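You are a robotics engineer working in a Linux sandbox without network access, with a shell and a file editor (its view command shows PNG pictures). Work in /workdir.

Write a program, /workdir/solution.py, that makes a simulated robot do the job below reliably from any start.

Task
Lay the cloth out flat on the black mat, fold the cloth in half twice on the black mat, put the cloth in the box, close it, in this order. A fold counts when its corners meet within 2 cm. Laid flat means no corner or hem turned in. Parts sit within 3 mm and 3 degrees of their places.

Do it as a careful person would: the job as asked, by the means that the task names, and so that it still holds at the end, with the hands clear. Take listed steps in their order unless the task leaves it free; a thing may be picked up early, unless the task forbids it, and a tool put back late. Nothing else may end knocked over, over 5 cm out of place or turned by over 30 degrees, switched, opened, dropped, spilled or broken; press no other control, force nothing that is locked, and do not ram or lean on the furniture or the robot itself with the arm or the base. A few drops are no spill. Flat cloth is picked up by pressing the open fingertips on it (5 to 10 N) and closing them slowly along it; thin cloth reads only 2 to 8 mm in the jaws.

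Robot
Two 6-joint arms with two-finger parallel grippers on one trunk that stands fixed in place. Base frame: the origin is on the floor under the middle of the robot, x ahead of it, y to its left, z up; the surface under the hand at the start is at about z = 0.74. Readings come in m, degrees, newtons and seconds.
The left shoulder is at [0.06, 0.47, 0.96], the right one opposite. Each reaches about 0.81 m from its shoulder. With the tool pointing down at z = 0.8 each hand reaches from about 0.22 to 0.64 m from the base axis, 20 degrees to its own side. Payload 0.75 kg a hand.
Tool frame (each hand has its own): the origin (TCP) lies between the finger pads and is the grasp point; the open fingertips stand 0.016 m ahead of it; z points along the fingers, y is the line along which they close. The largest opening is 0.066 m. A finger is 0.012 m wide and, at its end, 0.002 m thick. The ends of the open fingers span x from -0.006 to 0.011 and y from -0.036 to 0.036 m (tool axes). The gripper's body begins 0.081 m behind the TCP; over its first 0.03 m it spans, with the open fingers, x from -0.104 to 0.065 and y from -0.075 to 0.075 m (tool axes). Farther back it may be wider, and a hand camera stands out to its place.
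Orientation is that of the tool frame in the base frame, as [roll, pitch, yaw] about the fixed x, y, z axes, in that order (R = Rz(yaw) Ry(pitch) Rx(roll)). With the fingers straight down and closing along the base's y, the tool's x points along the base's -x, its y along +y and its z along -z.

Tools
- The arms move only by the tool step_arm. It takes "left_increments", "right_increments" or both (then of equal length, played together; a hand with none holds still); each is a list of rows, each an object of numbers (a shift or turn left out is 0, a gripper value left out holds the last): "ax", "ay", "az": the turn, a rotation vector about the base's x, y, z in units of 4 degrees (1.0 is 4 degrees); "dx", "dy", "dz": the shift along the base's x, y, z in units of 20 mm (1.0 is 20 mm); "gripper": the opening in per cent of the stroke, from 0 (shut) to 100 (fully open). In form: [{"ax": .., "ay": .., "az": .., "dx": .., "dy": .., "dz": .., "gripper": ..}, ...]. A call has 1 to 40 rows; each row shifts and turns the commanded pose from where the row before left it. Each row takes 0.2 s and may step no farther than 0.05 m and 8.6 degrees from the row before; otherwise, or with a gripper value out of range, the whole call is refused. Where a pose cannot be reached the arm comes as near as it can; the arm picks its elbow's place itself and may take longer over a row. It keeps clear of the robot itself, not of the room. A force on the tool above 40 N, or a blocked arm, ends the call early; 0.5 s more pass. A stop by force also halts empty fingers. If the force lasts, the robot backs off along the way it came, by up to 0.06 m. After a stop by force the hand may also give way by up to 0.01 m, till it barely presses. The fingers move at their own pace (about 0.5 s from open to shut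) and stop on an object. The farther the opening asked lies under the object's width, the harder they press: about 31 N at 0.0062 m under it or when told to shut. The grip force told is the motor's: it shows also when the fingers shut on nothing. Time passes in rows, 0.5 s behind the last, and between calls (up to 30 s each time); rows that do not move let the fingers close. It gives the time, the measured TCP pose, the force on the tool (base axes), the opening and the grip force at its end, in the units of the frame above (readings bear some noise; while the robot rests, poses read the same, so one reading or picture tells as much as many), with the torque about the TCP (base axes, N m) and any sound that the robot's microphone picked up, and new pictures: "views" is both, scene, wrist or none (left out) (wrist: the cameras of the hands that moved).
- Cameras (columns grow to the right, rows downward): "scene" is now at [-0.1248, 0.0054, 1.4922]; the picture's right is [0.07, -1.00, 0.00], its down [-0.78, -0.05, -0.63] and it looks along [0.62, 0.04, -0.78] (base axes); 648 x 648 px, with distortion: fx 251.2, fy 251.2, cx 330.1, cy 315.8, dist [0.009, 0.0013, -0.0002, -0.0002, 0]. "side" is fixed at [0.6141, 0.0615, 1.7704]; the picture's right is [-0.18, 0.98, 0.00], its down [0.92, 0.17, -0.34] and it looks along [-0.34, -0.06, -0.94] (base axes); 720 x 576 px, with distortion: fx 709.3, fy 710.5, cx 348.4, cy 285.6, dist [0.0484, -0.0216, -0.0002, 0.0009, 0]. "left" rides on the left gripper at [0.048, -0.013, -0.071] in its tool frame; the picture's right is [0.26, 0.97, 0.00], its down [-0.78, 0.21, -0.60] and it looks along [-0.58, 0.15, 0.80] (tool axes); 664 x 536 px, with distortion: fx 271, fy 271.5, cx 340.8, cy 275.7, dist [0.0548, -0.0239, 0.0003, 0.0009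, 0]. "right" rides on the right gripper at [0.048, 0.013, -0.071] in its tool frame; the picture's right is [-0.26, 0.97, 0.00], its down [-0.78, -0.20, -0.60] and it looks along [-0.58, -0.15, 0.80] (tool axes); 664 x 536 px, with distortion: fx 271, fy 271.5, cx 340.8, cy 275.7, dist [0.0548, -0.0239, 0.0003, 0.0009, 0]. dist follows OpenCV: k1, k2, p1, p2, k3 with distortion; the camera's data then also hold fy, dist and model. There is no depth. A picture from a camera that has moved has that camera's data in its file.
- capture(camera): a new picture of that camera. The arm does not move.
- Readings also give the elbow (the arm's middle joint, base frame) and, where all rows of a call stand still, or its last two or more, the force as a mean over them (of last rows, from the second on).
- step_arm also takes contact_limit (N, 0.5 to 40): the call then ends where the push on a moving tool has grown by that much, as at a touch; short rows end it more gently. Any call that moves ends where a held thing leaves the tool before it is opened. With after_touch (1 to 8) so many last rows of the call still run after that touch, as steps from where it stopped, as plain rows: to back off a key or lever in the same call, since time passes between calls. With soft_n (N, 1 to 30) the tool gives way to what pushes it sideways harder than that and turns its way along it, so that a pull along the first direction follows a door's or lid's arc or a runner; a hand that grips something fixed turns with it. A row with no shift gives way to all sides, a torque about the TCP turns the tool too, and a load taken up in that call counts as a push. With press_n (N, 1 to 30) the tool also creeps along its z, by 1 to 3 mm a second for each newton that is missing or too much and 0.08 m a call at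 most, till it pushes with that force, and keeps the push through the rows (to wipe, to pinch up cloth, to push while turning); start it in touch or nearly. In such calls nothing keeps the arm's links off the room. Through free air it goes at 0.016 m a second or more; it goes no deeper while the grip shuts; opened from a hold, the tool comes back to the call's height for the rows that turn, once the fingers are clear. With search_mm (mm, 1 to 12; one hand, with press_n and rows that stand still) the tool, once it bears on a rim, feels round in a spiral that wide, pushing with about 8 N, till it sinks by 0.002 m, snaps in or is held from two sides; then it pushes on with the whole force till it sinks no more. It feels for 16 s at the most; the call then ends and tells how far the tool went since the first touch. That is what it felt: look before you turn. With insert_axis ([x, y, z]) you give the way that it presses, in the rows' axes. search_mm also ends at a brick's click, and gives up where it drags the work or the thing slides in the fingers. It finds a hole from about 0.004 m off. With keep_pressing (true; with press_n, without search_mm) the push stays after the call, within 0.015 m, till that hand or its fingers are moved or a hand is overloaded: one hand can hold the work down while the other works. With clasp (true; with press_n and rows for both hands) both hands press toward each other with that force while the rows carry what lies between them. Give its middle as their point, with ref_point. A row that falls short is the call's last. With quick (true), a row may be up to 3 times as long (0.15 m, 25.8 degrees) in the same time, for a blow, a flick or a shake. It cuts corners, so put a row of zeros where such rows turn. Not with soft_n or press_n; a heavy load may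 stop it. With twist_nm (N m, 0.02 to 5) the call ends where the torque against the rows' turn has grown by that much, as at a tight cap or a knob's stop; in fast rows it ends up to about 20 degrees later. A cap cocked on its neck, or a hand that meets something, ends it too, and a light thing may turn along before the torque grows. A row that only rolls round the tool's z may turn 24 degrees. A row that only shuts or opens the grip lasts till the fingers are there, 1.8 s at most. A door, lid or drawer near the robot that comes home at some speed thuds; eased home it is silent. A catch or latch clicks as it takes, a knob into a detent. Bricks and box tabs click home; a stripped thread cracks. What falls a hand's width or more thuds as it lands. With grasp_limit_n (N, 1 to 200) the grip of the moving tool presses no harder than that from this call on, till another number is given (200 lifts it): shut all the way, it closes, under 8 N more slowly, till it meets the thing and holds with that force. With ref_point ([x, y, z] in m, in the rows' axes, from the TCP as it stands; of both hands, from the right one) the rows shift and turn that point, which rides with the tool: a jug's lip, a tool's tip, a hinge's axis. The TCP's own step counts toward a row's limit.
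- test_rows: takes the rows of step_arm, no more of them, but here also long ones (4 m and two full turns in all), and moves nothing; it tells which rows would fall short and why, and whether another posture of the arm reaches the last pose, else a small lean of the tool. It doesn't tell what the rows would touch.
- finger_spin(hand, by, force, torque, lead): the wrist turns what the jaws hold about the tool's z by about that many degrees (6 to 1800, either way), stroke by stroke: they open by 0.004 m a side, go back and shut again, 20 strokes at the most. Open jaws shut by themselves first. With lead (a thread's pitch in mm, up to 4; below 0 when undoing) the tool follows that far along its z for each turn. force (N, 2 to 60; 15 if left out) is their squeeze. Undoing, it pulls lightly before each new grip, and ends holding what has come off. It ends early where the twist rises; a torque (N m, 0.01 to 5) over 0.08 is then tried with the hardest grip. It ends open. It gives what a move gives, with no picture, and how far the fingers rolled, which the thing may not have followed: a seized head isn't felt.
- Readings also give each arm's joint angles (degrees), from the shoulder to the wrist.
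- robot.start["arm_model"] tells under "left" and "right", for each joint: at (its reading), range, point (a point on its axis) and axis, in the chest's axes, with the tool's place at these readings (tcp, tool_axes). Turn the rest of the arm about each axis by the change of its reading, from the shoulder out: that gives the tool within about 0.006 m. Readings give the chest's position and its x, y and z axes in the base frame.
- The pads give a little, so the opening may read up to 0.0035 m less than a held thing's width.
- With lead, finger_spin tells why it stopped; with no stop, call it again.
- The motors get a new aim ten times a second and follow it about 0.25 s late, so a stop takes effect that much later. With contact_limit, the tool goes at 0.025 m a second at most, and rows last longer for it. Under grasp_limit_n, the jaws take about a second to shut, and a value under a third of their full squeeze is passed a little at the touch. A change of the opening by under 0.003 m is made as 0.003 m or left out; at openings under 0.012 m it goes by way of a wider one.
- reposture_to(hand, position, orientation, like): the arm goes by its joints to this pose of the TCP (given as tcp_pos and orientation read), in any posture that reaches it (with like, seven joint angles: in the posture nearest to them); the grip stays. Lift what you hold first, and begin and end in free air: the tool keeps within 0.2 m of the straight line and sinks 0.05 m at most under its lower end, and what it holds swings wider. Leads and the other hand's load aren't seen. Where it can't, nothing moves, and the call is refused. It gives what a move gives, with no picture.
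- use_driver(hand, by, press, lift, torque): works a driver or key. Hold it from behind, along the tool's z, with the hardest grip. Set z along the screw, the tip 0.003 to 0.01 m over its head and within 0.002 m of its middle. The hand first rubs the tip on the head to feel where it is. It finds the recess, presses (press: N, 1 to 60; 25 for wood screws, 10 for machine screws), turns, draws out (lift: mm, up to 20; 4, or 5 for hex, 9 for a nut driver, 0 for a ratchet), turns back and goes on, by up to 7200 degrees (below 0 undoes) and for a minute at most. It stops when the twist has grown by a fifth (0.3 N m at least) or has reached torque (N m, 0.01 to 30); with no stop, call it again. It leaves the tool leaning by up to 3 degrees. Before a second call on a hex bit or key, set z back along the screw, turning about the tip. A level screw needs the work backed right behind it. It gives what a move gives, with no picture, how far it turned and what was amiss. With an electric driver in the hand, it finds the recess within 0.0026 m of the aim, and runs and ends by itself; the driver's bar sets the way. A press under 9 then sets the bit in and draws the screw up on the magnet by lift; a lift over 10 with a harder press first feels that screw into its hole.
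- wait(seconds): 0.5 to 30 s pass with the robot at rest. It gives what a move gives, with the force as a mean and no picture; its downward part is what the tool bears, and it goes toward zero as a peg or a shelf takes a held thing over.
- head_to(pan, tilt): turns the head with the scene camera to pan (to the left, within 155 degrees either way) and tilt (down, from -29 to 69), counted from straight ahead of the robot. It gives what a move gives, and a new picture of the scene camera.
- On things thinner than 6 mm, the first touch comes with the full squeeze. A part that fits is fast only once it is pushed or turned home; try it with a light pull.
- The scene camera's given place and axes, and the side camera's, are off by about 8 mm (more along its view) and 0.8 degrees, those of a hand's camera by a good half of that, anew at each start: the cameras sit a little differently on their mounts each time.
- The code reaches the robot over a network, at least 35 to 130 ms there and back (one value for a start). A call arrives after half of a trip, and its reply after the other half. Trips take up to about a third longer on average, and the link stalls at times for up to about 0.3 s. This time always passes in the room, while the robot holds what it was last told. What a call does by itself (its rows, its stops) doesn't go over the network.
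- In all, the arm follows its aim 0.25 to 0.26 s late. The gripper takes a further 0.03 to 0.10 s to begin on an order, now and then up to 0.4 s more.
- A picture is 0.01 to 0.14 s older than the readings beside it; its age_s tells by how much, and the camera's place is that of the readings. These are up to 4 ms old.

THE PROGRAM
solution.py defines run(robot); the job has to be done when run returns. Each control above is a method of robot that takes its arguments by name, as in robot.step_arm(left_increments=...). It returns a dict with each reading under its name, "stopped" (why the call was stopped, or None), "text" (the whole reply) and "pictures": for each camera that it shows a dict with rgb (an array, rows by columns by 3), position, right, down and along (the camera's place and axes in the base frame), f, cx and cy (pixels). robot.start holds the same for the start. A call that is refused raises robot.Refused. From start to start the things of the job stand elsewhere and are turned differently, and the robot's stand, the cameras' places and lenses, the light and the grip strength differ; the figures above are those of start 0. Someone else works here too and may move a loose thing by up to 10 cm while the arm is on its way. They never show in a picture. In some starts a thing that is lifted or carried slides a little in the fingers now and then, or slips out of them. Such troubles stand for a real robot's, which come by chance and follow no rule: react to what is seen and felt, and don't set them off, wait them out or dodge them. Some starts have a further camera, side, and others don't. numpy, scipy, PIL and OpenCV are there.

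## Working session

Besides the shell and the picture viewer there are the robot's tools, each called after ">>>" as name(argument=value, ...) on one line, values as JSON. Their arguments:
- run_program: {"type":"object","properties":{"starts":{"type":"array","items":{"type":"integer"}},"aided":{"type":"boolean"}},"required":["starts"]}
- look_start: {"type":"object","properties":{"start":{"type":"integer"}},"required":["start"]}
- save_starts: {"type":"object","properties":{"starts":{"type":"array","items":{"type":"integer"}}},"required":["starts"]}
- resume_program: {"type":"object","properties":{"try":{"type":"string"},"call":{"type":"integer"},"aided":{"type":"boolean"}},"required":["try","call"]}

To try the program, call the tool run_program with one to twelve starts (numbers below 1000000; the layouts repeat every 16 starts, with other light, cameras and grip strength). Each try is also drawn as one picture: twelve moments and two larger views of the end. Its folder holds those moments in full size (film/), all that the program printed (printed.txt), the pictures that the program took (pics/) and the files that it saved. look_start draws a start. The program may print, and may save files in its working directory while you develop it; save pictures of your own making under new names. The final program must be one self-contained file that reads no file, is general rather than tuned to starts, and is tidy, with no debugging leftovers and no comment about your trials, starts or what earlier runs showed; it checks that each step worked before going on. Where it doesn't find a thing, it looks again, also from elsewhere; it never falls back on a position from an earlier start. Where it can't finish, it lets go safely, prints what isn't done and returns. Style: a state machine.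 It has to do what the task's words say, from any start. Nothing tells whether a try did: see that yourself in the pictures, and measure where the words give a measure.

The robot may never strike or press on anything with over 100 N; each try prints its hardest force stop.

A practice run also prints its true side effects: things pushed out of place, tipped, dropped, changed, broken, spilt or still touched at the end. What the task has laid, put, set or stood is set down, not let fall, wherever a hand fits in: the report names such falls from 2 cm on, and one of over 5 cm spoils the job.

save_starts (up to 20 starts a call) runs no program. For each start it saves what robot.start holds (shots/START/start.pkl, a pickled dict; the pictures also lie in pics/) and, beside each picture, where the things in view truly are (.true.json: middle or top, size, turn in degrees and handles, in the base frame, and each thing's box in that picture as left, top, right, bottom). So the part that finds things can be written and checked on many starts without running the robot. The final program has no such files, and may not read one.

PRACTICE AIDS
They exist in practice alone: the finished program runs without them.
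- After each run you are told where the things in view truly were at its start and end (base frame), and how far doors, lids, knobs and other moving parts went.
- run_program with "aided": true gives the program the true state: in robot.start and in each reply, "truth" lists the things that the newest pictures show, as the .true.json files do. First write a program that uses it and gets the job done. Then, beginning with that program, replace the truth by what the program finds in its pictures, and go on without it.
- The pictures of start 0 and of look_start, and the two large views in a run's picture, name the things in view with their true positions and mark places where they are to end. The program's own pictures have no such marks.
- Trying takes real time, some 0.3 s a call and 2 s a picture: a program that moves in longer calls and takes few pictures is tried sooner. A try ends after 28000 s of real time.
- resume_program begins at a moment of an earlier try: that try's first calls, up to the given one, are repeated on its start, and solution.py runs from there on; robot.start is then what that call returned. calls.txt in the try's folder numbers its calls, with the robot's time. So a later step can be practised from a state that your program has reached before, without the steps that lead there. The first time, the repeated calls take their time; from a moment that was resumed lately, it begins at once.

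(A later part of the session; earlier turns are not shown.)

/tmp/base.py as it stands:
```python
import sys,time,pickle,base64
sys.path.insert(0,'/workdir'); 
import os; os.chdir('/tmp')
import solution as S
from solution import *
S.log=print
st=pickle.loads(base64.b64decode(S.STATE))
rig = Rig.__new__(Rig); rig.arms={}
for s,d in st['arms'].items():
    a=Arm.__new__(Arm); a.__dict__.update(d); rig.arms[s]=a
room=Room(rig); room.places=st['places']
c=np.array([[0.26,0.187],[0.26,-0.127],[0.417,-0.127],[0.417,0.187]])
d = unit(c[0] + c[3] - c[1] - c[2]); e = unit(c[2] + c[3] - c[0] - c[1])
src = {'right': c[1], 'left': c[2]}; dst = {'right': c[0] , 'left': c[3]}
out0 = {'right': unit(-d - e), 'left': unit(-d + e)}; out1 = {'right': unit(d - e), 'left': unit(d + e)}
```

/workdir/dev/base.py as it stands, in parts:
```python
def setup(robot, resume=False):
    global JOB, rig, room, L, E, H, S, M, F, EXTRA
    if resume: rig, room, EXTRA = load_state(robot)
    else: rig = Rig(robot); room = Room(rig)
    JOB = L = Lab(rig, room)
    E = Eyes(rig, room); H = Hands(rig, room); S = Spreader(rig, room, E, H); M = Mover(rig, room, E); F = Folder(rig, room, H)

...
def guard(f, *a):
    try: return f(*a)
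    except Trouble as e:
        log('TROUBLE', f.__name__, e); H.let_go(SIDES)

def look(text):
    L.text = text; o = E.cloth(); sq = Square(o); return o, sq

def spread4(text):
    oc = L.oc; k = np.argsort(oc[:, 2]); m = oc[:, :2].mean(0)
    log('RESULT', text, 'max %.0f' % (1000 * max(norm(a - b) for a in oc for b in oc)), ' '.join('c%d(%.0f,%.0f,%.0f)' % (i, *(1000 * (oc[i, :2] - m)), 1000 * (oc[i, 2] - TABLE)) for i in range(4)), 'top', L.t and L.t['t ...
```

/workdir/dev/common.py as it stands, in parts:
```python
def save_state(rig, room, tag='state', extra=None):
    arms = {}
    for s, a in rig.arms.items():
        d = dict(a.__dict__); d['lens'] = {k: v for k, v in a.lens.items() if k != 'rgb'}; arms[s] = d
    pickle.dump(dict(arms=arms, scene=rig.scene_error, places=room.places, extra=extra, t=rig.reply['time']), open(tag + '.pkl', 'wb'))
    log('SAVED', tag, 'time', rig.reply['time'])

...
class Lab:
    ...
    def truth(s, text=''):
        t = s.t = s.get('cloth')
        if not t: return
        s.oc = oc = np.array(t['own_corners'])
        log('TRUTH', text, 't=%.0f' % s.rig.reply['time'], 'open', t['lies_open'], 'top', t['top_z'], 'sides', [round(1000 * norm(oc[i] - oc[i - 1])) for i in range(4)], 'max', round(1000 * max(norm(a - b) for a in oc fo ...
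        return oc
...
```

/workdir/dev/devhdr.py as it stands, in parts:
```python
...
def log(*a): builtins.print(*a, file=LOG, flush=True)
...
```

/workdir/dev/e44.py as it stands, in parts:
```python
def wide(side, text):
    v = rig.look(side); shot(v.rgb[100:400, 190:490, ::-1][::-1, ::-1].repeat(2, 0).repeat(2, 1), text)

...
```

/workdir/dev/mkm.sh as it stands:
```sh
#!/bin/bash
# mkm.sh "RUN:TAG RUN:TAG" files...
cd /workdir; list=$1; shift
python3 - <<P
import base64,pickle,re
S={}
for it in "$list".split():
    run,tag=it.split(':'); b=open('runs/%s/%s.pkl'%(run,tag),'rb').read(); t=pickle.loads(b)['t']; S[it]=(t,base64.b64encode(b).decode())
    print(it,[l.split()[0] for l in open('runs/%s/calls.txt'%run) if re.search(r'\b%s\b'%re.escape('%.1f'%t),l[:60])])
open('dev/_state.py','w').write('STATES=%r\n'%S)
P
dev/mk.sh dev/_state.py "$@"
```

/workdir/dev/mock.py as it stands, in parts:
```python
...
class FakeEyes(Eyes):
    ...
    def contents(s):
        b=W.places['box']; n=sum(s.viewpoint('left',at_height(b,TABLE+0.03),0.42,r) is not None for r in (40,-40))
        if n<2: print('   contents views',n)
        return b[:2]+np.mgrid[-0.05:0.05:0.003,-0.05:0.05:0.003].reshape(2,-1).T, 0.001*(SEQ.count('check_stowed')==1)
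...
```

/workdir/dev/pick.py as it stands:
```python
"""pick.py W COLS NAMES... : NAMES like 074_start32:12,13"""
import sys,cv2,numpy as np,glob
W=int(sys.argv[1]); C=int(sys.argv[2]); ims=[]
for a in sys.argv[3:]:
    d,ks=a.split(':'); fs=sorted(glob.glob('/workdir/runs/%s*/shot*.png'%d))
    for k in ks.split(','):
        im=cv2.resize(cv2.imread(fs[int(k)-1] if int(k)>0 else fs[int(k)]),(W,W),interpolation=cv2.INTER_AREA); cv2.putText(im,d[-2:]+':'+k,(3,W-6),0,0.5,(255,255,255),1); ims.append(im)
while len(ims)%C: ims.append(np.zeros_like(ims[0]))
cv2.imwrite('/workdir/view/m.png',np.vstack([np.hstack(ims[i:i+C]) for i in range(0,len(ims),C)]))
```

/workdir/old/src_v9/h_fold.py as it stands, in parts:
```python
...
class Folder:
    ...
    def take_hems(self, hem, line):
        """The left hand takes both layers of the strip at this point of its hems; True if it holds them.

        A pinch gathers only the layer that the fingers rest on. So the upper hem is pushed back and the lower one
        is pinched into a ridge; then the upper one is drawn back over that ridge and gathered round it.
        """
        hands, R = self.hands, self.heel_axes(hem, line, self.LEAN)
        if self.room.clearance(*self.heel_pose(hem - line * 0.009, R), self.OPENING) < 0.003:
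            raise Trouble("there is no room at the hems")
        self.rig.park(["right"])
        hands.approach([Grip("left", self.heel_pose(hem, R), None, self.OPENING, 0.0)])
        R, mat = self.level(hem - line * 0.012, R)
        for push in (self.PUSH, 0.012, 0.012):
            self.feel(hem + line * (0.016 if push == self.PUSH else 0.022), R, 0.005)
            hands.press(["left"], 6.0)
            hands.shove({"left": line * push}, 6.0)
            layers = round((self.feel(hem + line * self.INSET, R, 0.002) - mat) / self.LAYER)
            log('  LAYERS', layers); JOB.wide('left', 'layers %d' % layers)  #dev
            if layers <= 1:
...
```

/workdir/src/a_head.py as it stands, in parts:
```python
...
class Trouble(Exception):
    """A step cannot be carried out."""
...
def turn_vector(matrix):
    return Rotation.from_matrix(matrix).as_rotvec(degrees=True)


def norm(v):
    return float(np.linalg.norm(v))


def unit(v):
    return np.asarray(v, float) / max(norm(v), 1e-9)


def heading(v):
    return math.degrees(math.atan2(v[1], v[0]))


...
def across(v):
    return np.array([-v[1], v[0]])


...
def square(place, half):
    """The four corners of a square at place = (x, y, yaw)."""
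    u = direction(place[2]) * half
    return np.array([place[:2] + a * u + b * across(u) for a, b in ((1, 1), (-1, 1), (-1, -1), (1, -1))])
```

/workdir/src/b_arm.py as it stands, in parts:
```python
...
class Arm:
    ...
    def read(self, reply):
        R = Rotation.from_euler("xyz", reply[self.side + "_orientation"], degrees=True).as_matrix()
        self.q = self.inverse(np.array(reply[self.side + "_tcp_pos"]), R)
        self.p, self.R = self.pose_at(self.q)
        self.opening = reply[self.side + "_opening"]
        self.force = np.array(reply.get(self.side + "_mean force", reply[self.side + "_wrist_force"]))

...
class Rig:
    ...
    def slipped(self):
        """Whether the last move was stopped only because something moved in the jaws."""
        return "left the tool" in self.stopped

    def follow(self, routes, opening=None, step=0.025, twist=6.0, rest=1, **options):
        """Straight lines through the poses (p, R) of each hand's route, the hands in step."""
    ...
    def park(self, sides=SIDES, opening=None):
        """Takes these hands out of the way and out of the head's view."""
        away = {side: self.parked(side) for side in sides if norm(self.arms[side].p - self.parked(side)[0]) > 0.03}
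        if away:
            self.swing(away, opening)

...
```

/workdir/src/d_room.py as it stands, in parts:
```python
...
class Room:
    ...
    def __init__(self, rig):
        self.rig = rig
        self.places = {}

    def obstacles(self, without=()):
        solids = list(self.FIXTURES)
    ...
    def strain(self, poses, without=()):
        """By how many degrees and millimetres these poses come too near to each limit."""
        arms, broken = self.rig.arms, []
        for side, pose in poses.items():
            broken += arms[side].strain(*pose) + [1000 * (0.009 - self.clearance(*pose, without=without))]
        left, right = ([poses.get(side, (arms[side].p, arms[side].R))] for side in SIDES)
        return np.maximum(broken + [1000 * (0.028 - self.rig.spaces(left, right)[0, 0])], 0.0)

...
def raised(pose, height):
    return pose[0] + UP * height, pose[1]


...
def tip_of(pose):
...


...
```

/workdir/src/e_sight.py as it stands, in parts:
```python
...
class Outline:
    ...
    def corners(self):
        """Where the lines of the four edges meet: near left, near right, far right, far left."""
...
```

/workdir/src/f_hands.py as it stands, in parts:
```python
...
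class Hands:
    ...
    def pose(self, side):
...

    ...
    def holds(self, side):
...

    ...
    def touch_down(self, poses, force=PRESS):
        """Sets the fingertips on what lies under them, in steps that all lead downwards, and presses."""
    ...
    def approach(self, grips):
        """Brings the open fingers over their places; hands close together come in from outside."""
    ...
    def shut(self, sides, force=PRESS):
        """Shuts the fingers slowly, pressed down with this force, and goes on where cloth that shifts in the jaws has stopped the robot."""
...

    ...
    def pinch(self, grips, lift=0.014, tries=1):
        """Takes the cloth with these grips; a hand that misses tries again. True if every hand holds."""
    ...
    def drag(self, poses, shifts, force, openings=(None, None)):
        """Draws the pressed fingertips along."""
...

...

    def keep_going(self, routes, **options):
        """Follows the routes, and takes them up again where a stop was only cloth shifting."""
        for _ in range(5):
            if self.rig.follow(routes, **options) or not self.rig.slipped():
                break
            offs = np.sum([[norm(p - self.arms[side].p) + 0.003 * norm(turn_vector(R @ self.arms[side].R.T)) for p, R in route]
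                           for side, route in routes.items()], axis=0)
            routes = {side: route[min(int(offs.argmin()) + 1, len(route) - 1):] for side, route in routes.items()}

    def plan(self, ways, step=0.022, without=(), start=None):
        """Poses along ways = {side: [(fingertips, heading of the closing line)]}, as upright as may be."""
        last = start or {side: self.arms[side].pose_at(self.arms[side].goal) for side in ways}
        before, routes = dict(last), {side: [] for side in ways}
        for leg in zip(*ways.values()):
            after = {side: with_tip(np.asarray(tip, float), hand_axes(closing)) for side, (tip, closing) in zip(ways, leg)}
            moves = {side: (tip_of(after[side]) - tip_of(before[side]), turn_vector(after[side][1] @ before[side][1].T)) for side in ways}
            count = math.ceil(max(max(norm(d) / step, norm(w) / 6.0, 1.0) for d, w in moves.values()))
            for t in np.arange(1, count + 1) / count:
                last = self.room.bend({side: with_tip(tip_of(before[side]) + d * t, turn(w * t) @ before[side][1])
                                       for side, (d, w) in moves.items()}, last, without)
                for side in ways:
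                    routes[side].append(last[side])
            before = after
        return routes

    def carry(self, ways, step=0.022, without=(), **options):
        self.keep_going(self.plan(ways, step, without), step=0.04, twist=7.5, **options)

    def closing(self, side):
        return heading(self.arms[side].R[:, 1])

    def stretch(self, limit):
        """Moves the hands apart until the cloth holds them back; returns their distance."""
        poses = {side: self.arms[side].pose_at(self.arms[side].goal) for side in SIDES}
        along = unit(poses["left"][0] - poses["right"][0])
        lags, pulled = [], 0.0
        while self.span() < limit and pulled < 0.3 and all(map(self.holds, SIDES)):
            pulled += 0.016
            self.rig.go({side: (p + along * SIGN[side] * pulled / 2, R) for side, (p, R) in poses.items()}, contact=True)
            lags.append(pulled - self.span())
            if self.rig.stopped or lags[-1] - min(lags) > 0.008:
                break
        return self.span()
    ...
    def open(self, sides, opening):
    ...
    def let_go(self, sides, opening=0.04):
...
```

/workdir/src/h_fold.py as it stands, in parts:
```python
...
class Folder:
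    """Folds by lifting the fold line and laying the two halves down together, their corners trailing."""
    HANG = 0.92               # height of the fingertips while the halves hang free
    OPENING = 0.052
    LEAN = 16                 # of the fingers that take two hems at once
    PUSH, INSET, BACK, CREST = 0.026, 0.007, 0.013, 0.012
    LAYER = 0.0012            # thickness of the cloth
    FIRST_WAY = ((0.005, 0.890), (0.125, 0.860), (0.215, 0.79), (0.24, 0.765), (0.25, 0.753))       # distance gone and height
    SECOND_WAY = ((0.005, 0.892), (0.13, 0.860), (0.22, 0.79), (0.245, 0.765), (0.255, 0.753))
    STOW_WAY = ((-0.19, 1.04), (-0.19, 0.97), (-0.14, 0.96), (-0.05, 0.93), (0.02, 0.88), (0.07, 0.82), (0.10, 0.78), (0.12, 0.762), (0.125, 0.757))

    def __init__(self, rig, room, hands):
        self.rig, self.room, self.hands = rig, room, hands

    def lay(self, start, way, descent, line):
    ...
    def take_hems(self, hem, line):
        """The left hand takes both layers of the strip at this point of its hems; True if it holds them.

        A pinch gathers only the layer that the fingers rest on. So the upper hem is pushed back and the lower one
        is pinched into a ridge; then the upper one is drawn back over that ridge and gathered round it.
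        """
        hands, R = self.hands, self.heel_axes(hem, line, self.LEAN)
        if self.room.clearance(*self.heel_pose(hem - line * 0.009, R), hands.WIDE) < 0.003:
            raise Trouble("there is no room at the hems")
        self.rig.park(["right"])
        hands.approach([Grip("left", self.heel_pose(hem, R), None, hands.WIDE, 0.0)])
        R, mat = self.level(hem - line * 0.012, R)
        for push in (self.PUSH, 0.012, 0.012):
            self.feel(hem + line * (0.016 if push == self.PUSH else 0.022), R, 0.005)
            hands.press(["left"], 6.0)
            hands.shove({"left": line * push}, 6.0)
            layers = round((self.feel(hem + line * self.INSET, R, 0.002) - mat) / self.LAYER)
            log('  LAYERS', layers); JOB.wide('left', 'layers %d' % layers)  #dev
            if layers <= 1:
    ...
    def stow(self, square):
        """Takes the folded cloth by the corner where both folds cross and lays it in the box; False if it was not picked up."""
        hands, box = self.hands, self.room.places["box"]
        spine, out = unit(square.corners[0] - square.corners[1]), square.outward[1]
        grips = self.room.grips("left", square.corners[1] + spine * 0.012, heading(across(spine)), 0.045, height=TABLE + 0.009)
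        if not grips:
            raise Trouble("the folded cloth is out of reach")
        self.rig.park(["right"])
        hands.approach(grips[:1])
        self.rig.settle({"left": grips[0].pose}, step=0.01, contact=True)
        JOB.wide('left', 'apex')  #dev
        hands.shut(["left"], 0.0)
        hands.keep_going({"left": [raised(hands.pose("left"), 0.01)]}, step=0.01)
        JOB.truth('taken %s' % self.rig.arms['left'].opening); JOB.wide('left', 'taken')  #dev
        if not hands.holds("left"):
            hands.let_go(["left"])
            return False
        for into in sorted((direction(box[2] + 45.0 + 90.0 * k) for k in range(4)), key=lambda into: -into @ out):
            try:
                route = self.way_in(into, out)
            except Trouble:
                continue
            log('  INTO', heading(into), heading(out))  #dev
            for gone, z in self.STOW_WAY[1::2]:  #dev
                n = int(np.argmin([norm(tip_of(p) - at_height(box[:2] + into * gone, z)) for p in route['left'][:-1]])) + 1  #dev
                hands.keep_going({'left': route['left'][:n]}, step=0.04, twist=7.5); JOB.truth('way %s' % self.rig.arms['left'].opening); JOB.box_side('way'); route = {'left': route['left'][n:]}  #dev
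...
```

View /workdir/view/m.png

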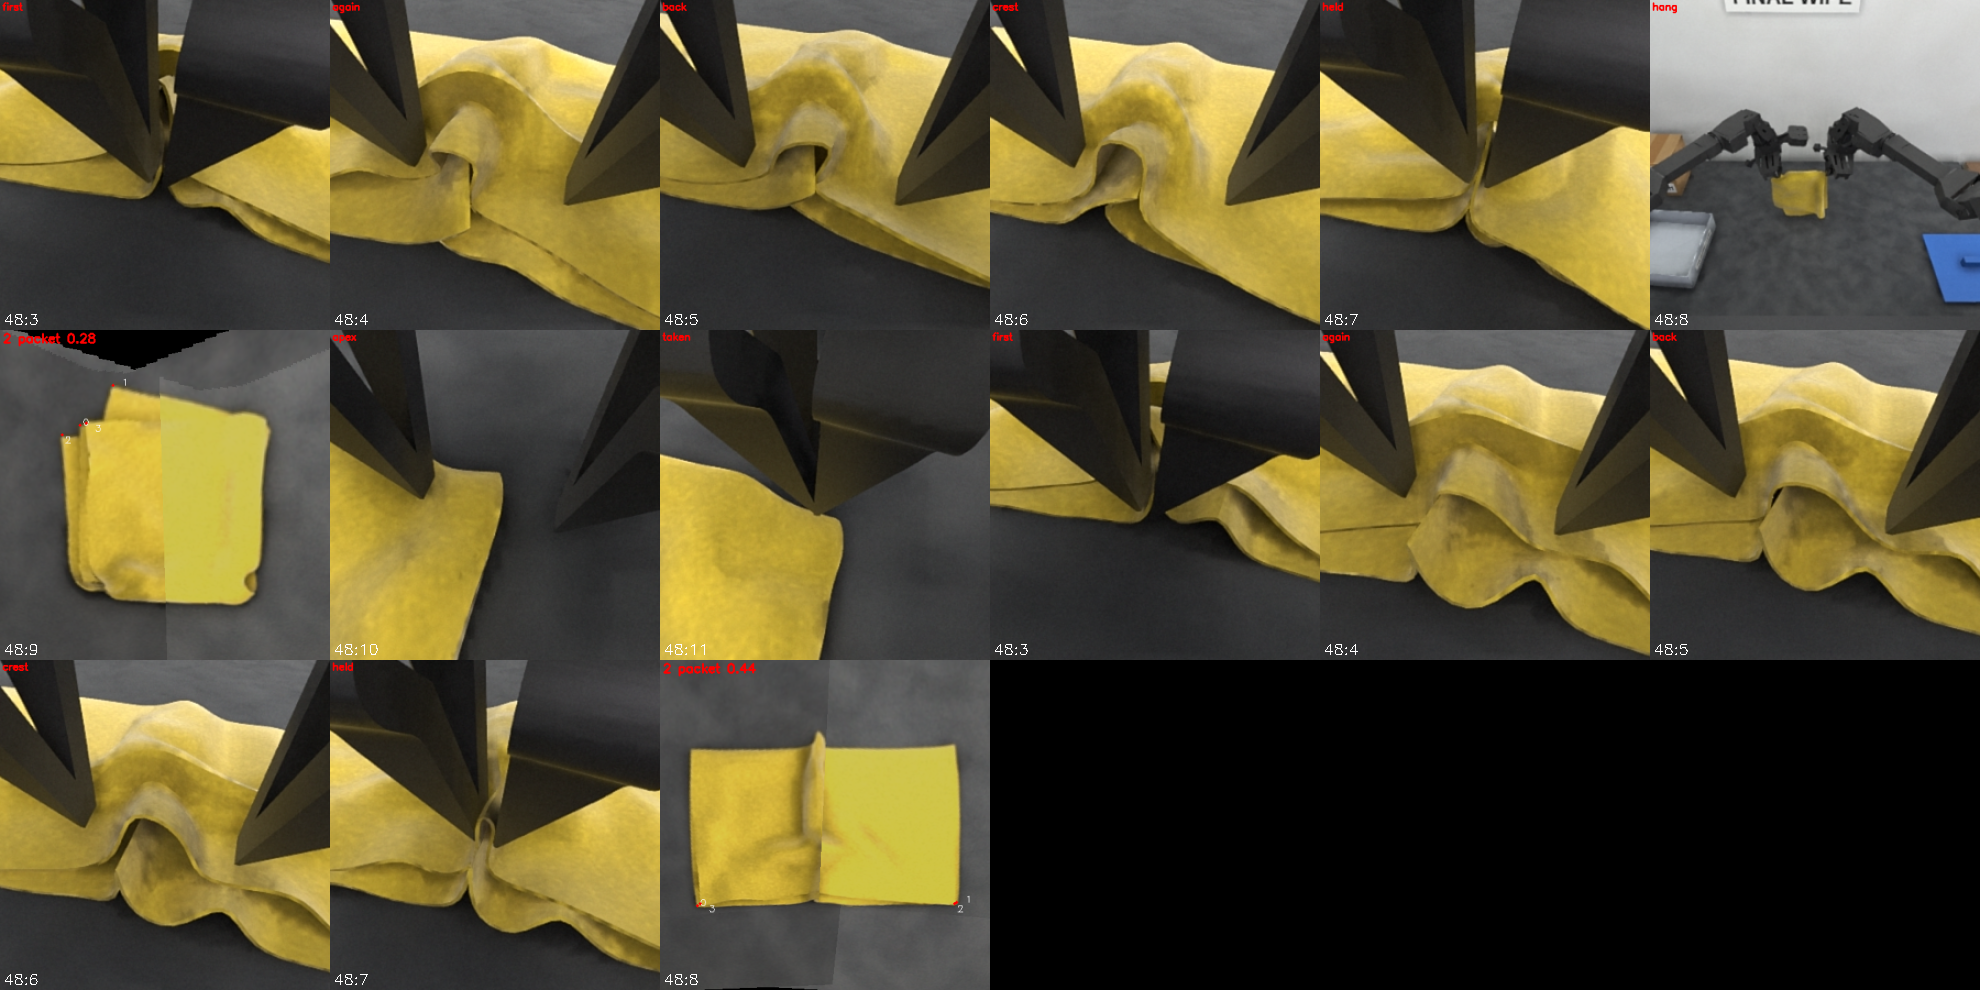

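```bash
cd /workdir && python3 - <<'P'
s = open('src/h_fold.py').read()
s = s.replace("0.026, 0.007, 0.013, 0.012", "0.026, 0.007, 0.010, 0.006")
s = s.replace("R), hands.WIDE) < 0.003", "R), self.OPENING) < 0.003").replace("None, hands.WIDE, 0.0)])", "None, self.OPENING, 0.0)])")
a = s.index('        spine, out = unit('); b = s.index('        for into in sorted(')
s = s[:a] + '''        out = square.outward[1]
        if self.SQUEEZE:
            grips = self.room.grips("left", square.corners[1] - out * 0.017, heading(across(out)), 0.056)
        else:
            grips = self.room.grips("left", square.corners[1] - out * 0.008, heading(out), 0.040)
        if not grips:
            raise Trouble("the folded cloth is out of reach")
        self.rig.park(["right"])
        hands.approach(grips[:1])
        if self.SQUEEZE:
            hands.pinch(grips[:1])
        else:
            hands.touch_down({"left": grips[0].pose}, 8.0)
            JOB.wide('left', 'apex')  #dev
            hands.drag({"left": grips[0].pose}, {"left": -out * 0.014}, 8.0, (0.040, 0.012))
            JOB.wide('left', 'swept')  #dev
            hands.shut(["left"])
            hands.keep_going({"left": [raised(hands.pose("left"), 0.014)]}, step=0.01)
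        JOB.truth('taken %s' % self.rig.arms['left'].opening); JOB.wide('left', 'taken')  #dev
        if not hands.holds("left"):
            hands.let_go(["left"])
            return False
''' + s[b:]
s = s.replace("    LAYER = 0.0012 ", "    SQUEEZE = True\n    LAYER = 0.0012 ")
open('src/h_fold.py', 'w').write(s)

s = open('src/d_room.py').read()
s = s.replace("        self.places = {}\n", "        self.places = {}\n        self.gap = 0.034          # kept between the arms\n")
s = s.replace("[1000 * (0.028 - self.rig", "[1000 * (self.gap - self.rig")
open('src/d_room.py', 'w').write(s)

s = open('src/f_hands.py').read()
old = s[s.index('    def keep_going'):s.index('    def plan')]
new = '''    def remaining(self, routes):
        """What is left of these routes from where the hands are."""
        offs = np.sum([[norm(p - self.arms[side].p) + 0.003 * norm(turn_vector(R @ self.arms[side].R.T)) for p, R in route]
                       for side, route in routes.items()], axis=0)
        return {side: route[min(int(offs.argmin()) + 1, len(route) - 1):] for side, route in routes.items()}

    def keep_going(self, routes, **options):
        """Follows the routes, and takes them up again where a stop was only cloth shifting."""
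        for _ in range(5):
            if self.rig.follow(routes, **options) or not self.rig.slipped():
                break
            routes = self.remaining(routes)

'''
s = s.replace(old, new)
old = s[s.index('    def carry'):s.index('    def closing')]
new = '''    def carry(self, ways, step=0.022, without=(), **options):
        """Goes along these ways; where the robot finds its arms too close, they lean farther apart for the rest."""
        routes, usual = self.plan(ways, step, without), self.room.gap
        try:
            while True:
                try:
                    return self.keep_going(routes, step=0.04, twist=7.5, **options)
                except Trouble:
                    if "other arm" not in self.rig.stopped or self.room.gap > usual + 0.025:
                        raise
                self.room.gap += 0.01
                routes = self.plan({side: [(tip_of(pose), heading(pose[1][:, 1])) for pose in route]
                                    for side, route in self.remaining(routes).items()}, step, without)
        finally:
            self.room.gap = usual

'''
s = s.replace(old, new)
open('src/f_hands.py', 'w').write(s)
P
cat > dev/e52.py <<'P'
import os, random
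def variant(n):
    for i in range(1000):
        try:
            os.mkdir('/tmp/var_%s_%d' % (TAG, i)); log('VARIANT', i, i % n); return i % n
        except FileExistsError: pass
TAG = 'e52'
def run(robot):
    setup(robot, True)
    if variant(2):
        Folder.SQUEEZE = False; Folder.OPENING = 0.046
    o, sq = look('strip')
    guard(F.twice, o, sq); o, sq = look('packet'); spread4('packet'); save_state(rig, room, 'packet')
    if sq.share < 0.35: guard(F.stow, sq); E.contents(); spread4('box')
P
dev/mkm.sh "079_start48:fold_twice1" dev/base.py dev/e52.py
```

```text
079_start48:fold_twice1 ['248']
built
```

>>> resume_program(try="079_start48", call=248, aided=true)

```text
start 48: the program ran to its end; ended at 591 s after 128 calls; force stops 0; side effects: none; picture: runs/084_start48/film.png
truly, at the start (base frame, m): cloth middle [0.454, 0.008, 0.764], its own corners [[0.368, 0.081, 0.741], [0.45, -0.004, 0.741], [0.454, -0.095, 0.751], [0.493, 0.087, 0.741]], 21% lying open; black mat top [0.483, 0.03, 0.74], turned -90.0 degrees; box top [0.416, 0.294, 0.744], turned -4.0 degrees; cloth box middle [0.416, 0.294, 0.77], turned -4.0 degrees; box lid middle [0.383, -0.254, 0.759], turned 94.0 degrees
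truly, at the end (base frame, m): cloth middle [0.376, 0.344, 0.761], its own corners [[0.46, 0.406, 0.751], [0.456, 0.408, 0.75], [0.442, 0.407, 0.745], [0.45, 0.408, 0.751]], 21% lying open; black mat top [0.483, 0.03, 0.74], turned -90.0 degrees; box top [0.394, 0.372, 0.744], turned -4.0 degrees; cloth box middle [0.394, 0.372, 0.77], turned -4.0 degrees; box lid middle [0.361, -0.47, 0.759], turned 90.0 degrees; swabs carton middle [0.723, 0.483, 0.845], turned -92.0 degrees
```

```bash
cd /workdir; for r in runs/084*; do echo $r; grep -v FEEL $r/log.txt | cut -c1-230; done; python3 dev/pick.py 330 6 084_start48:3,4,5,6,7,8,9,10,11,12,13,14,15 2>&1 | tail -1
```

```text
runs/084_start48
STATE 079_start48:fold_twice1 395.6
VARIANT 0 0
TRUTH look 1 strip t=405 open 0.52 top 0.755 sides [4, 314, 9, 315] max 315 [[0.326, 0.115, 0.744], [0.326, -0.199, 0.741], [0.317, -0.2, 0.742], [0.322, 0.115, 0.746]]
SQUARE [316. 160. 316. 160.] skew 0 share 0.522 ragged 2 blunt [4. 1. 1. 1.]
  LEVEL 0.32 [ 2.3098 -2.4037]
  LAYERS 1
  SHUT 0.0022
TRUTH first t=447 open 0.48 top 0.768 sides [2, 280, 6, 279] max 281 [[0.313, 0.095, 0.744], [0.317, -0.185, 0.741], [0.311, -0.183, 0.742], [0.314, 0.096, 0.746]]
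  CREST [ 0.3399 -0.0427  0.7526]
  HEMS 0.0044
TRUTH held t=471 open 0.48 top 0.767 sides [4, 276, 5, 279] max 279 [[0.313, 0.095, 0.744], [0.315, -0.181, 0.741], [0.31, -0.181, 0.742], [0.314, 0.098, 0.746]]
TRUTH leaned 36 6 t=478 open 0.48 top 0.768 sides [2, 276, 5, 276] max 277 [[0.313, 0.095, 0.744], [0.315, -0.181, 0.741], [0.31, -0.182, 0.742], [0.313, 0.094, 0.746]]
  LANDED {'right': array([1.2, 0.6, 1.9])}
  PINCH {'right': (0.0019, 6)}
TRUTH hang [0.0041, 0.0019] t=502 open 0.08 top 0.931 sides [18, 10, 12, 33] max 33 [[0.541, 0.077, 0.766], [0.535, 0.069, 0.763], [0.53, 0.06, 0.77], [0.559, 0.075, 0.769]]
TRUTH laid [0.0041, 0.0019] t=509 open 0.24 top 0.772 sides [3, 14, 17, 24] max 24 [[0.431, 0.077, 0.746], [0.431, 0.064, 0.742], [0.415, 0.06, 0.741], [0.433, 0.075, 0.747]]
TRUTH look 2 packet t=521 open 0.26 top 0.768 sides [3, 13, 18, 24] max 25 [[0.43, 0.077, 0.744], [0.43, 0.064, 0.741], [0.413, 0.059, 0.741], [0.43, 0.075, 0.746]]
SQUARE [152. 165. 152. 164.] skew 3 share 0.255 ragged 3 blunt [ 5. 11.  2.  5.]
RESULT packet max 25 c0(4,8,4) c1(4,-5,1) c2(-13,-10,1) c3(4,6,6) top 0.768 open 0.26
SAVED packet time 520.6
  LANDED {'left': array([-0.4, -2.6,  3.6])}
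   STOP t=536 stopped in row 2 (left hand): the held thing left the tool; the commanded pose is now the measured one
  PINCH {'left': (0.0085, 0)}
TRUTH taken 0.0085 t=544 open 0.22 top 0.795 sides [7, 9, 15, 13] max 18 [[0.422, 0.072, 0.747], [0.423, 0.064, 0.744], [0.409, 0.061, 0.741], [0.415, 0.071, 0.747]]
  INTO -139.3556955661913 -135.89842534951467
TRUTH way 0.0085 t=560 open 0.12 top 1.006 sides [19, 8, 18, 40] max 40 [[0.603, 0.542, 0.814], [0.599, 0.548, 0.81], [0.587, 0.548, 0.797], [0.61, 0.552, 0.829]]
TRUTH way 0.0085 t=563 open 0.14 top 0.964 sides [12, 8, 17, 25] max 25 [[0.54, 0.49, 0.79], [0.535, 0.496, 0.791], [0.523, 0.498, 0.779], [0.534, 0.489, 0.8]]
TRUTH way 0.0085 t=567 open 0.15 top 0.857 sides [9, 8, 15, 15] max 21 [[0.479, 0.425, 0.75], [0.473, 0.43, 0.75], [0.459, 0.429, 0.745], [0.471, 0.422, 0.751]]
TRUTH way 0.0081 t=569 open 0.2 top 0.81 sides [10, 6, 15, 12] max 21 [[0.476, 0.418, 0.76], [0.471, 0.421, 0.759], [0.457, 0.422, 0.753], [0.466, 0.418, 0.76]]
TRUTH in 0.0022 t=571 open 0.2 top 0.807 sides [10, 6, 15, 10] max 19 [[0.473, 0.414, 0.767], [0.469, 0.418, 0.767], [0.455, 0.418, 0.761], [0.463, 0.416, 0.767]]
   STOP t=574 row 1 (row 1: the arm can't take that pose from this posture; short by 0.0 m and 3.0 degrees)
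TROUBLE stow an arm fell short of its way
TRUTH box t=591 open 0.21 top 0.808 sides [10, 5, 15, 10] max 19 [[0.46, 0.406, 0.751], [0.456, 0.408, 0.75], [0.442, 0.407, 0.745], [0.45, 0.408, 0.751]]
RESULT box max 19 c0(8,-1,11) c1(4,1,10) c2(-10,-0,5) c3(-2,1,11) top 0.808 open 0.21
```

View /workdir/view/m.png

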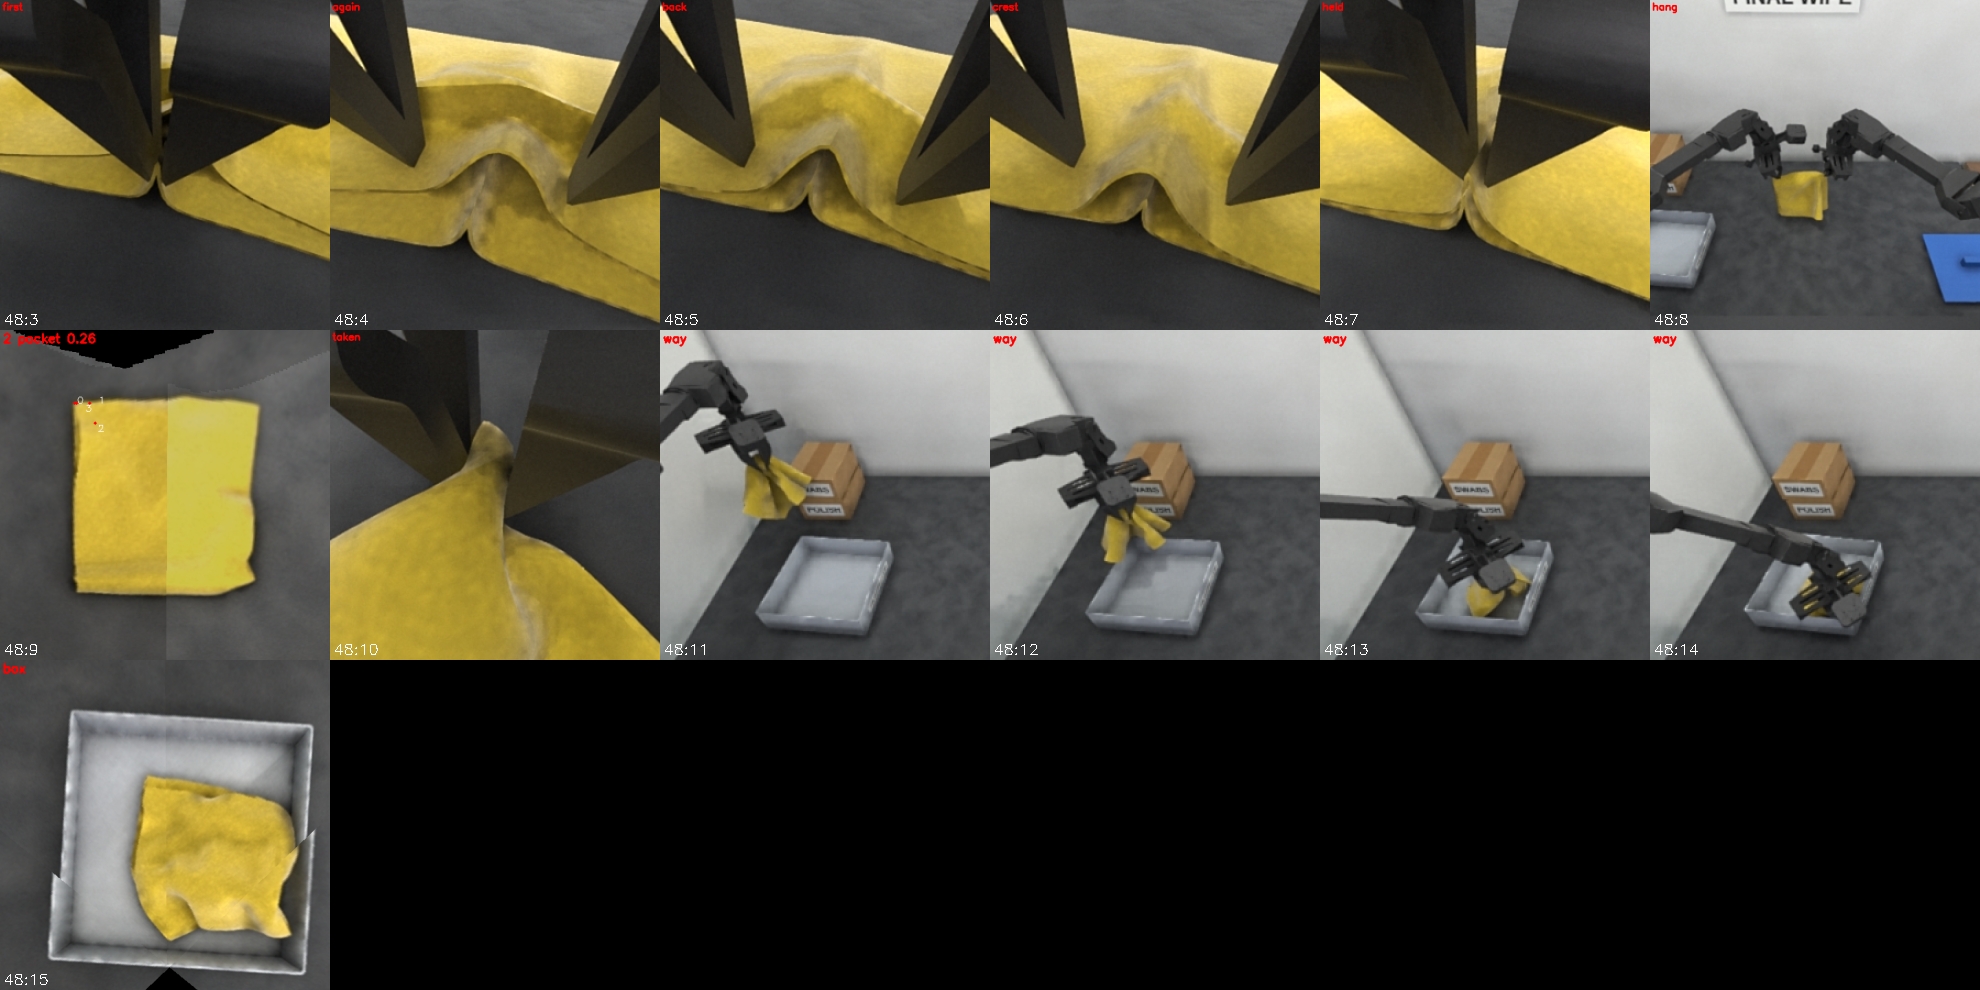

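```bash
cd /workdir; ls runs | tail -2; tail -14 runs/084_start48/trace.txt | cut -c1-240
```

```text
083_start48
084_start48
543.0 4 shut<gather<pinch<stow<guard l [ 0.275 -0.062  0.742] o0.0089 f[ 1. -3.  4.] 
544.2 3 follow<keep_going<gather<pinch<stow<guard l [ 0.281 -0.061  0.761] o0.0085 f[  5. -11.  -4.] 
553.5 40 follow<keep_going<stow<guard l [0.44  0.228 1.043] o0.0085 f[ 8. -5.  2.] 
560.0 29 follow<keep_going<stow<guard l [0.554 0.513 0.972] o0.0085 f[2. 0. 2.] 
563.3 12 follow<keep_going<stow<guard l [0.448 0.422 0.93 ] o0.0085 f[ 8. -1. -0.] 
567.0 14 follow<keep_going<stow<guard l [0.357 0.344 0.821] o0.0085 f[2. 0. 3.] 
569.3 7 follow<keep_going<stow<guard l [0.324 0.313 0.766] o0.0081 f[ 4.  6. 15.] 
571.1 2 follow<keep_going<stow<guard l [0.323 0.309 0.763] o0.0022 f[ 9. 11. 27.] 
573.7 4 open<let_go<stow<guard l [0.324 0.312 0.763] o0.0089 f[-0.  0.  1.] row 1 (row 1: the arm can't take that pose from this posture; short by 0.0 m and 3.0 degrees)
580.8 4 open<let_go<guard l [0.328 0.313 0.766] o0.0363 f[3. 4. 8.] r [ 0.308 -0.422  1.006] o0.0400 f[ 0. -0. -0.] 
582.6 6 follow<keep_going<lift_off<let_go<guard l [0.308 0.308 0.855] o0.0400 f[ 0.  1. -5.] r [ 0.311 -0.421  1.105] o0.0400 f[-4.  0. -4.] 
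584.0 4 swing<park<contents r [ 0.309 -0.42   1.005] o0.0400 f[6. 1. 2.] 
587.4 14 swing<views_from<contents l [0.417 0.386 1.1  ] o0.0400 f[-7.  1. -5.] 
590.8 13 swing<views_from<contents l [0.415 0.395 1.099] o0.0400 f[ 6. -1.  2.] 
```

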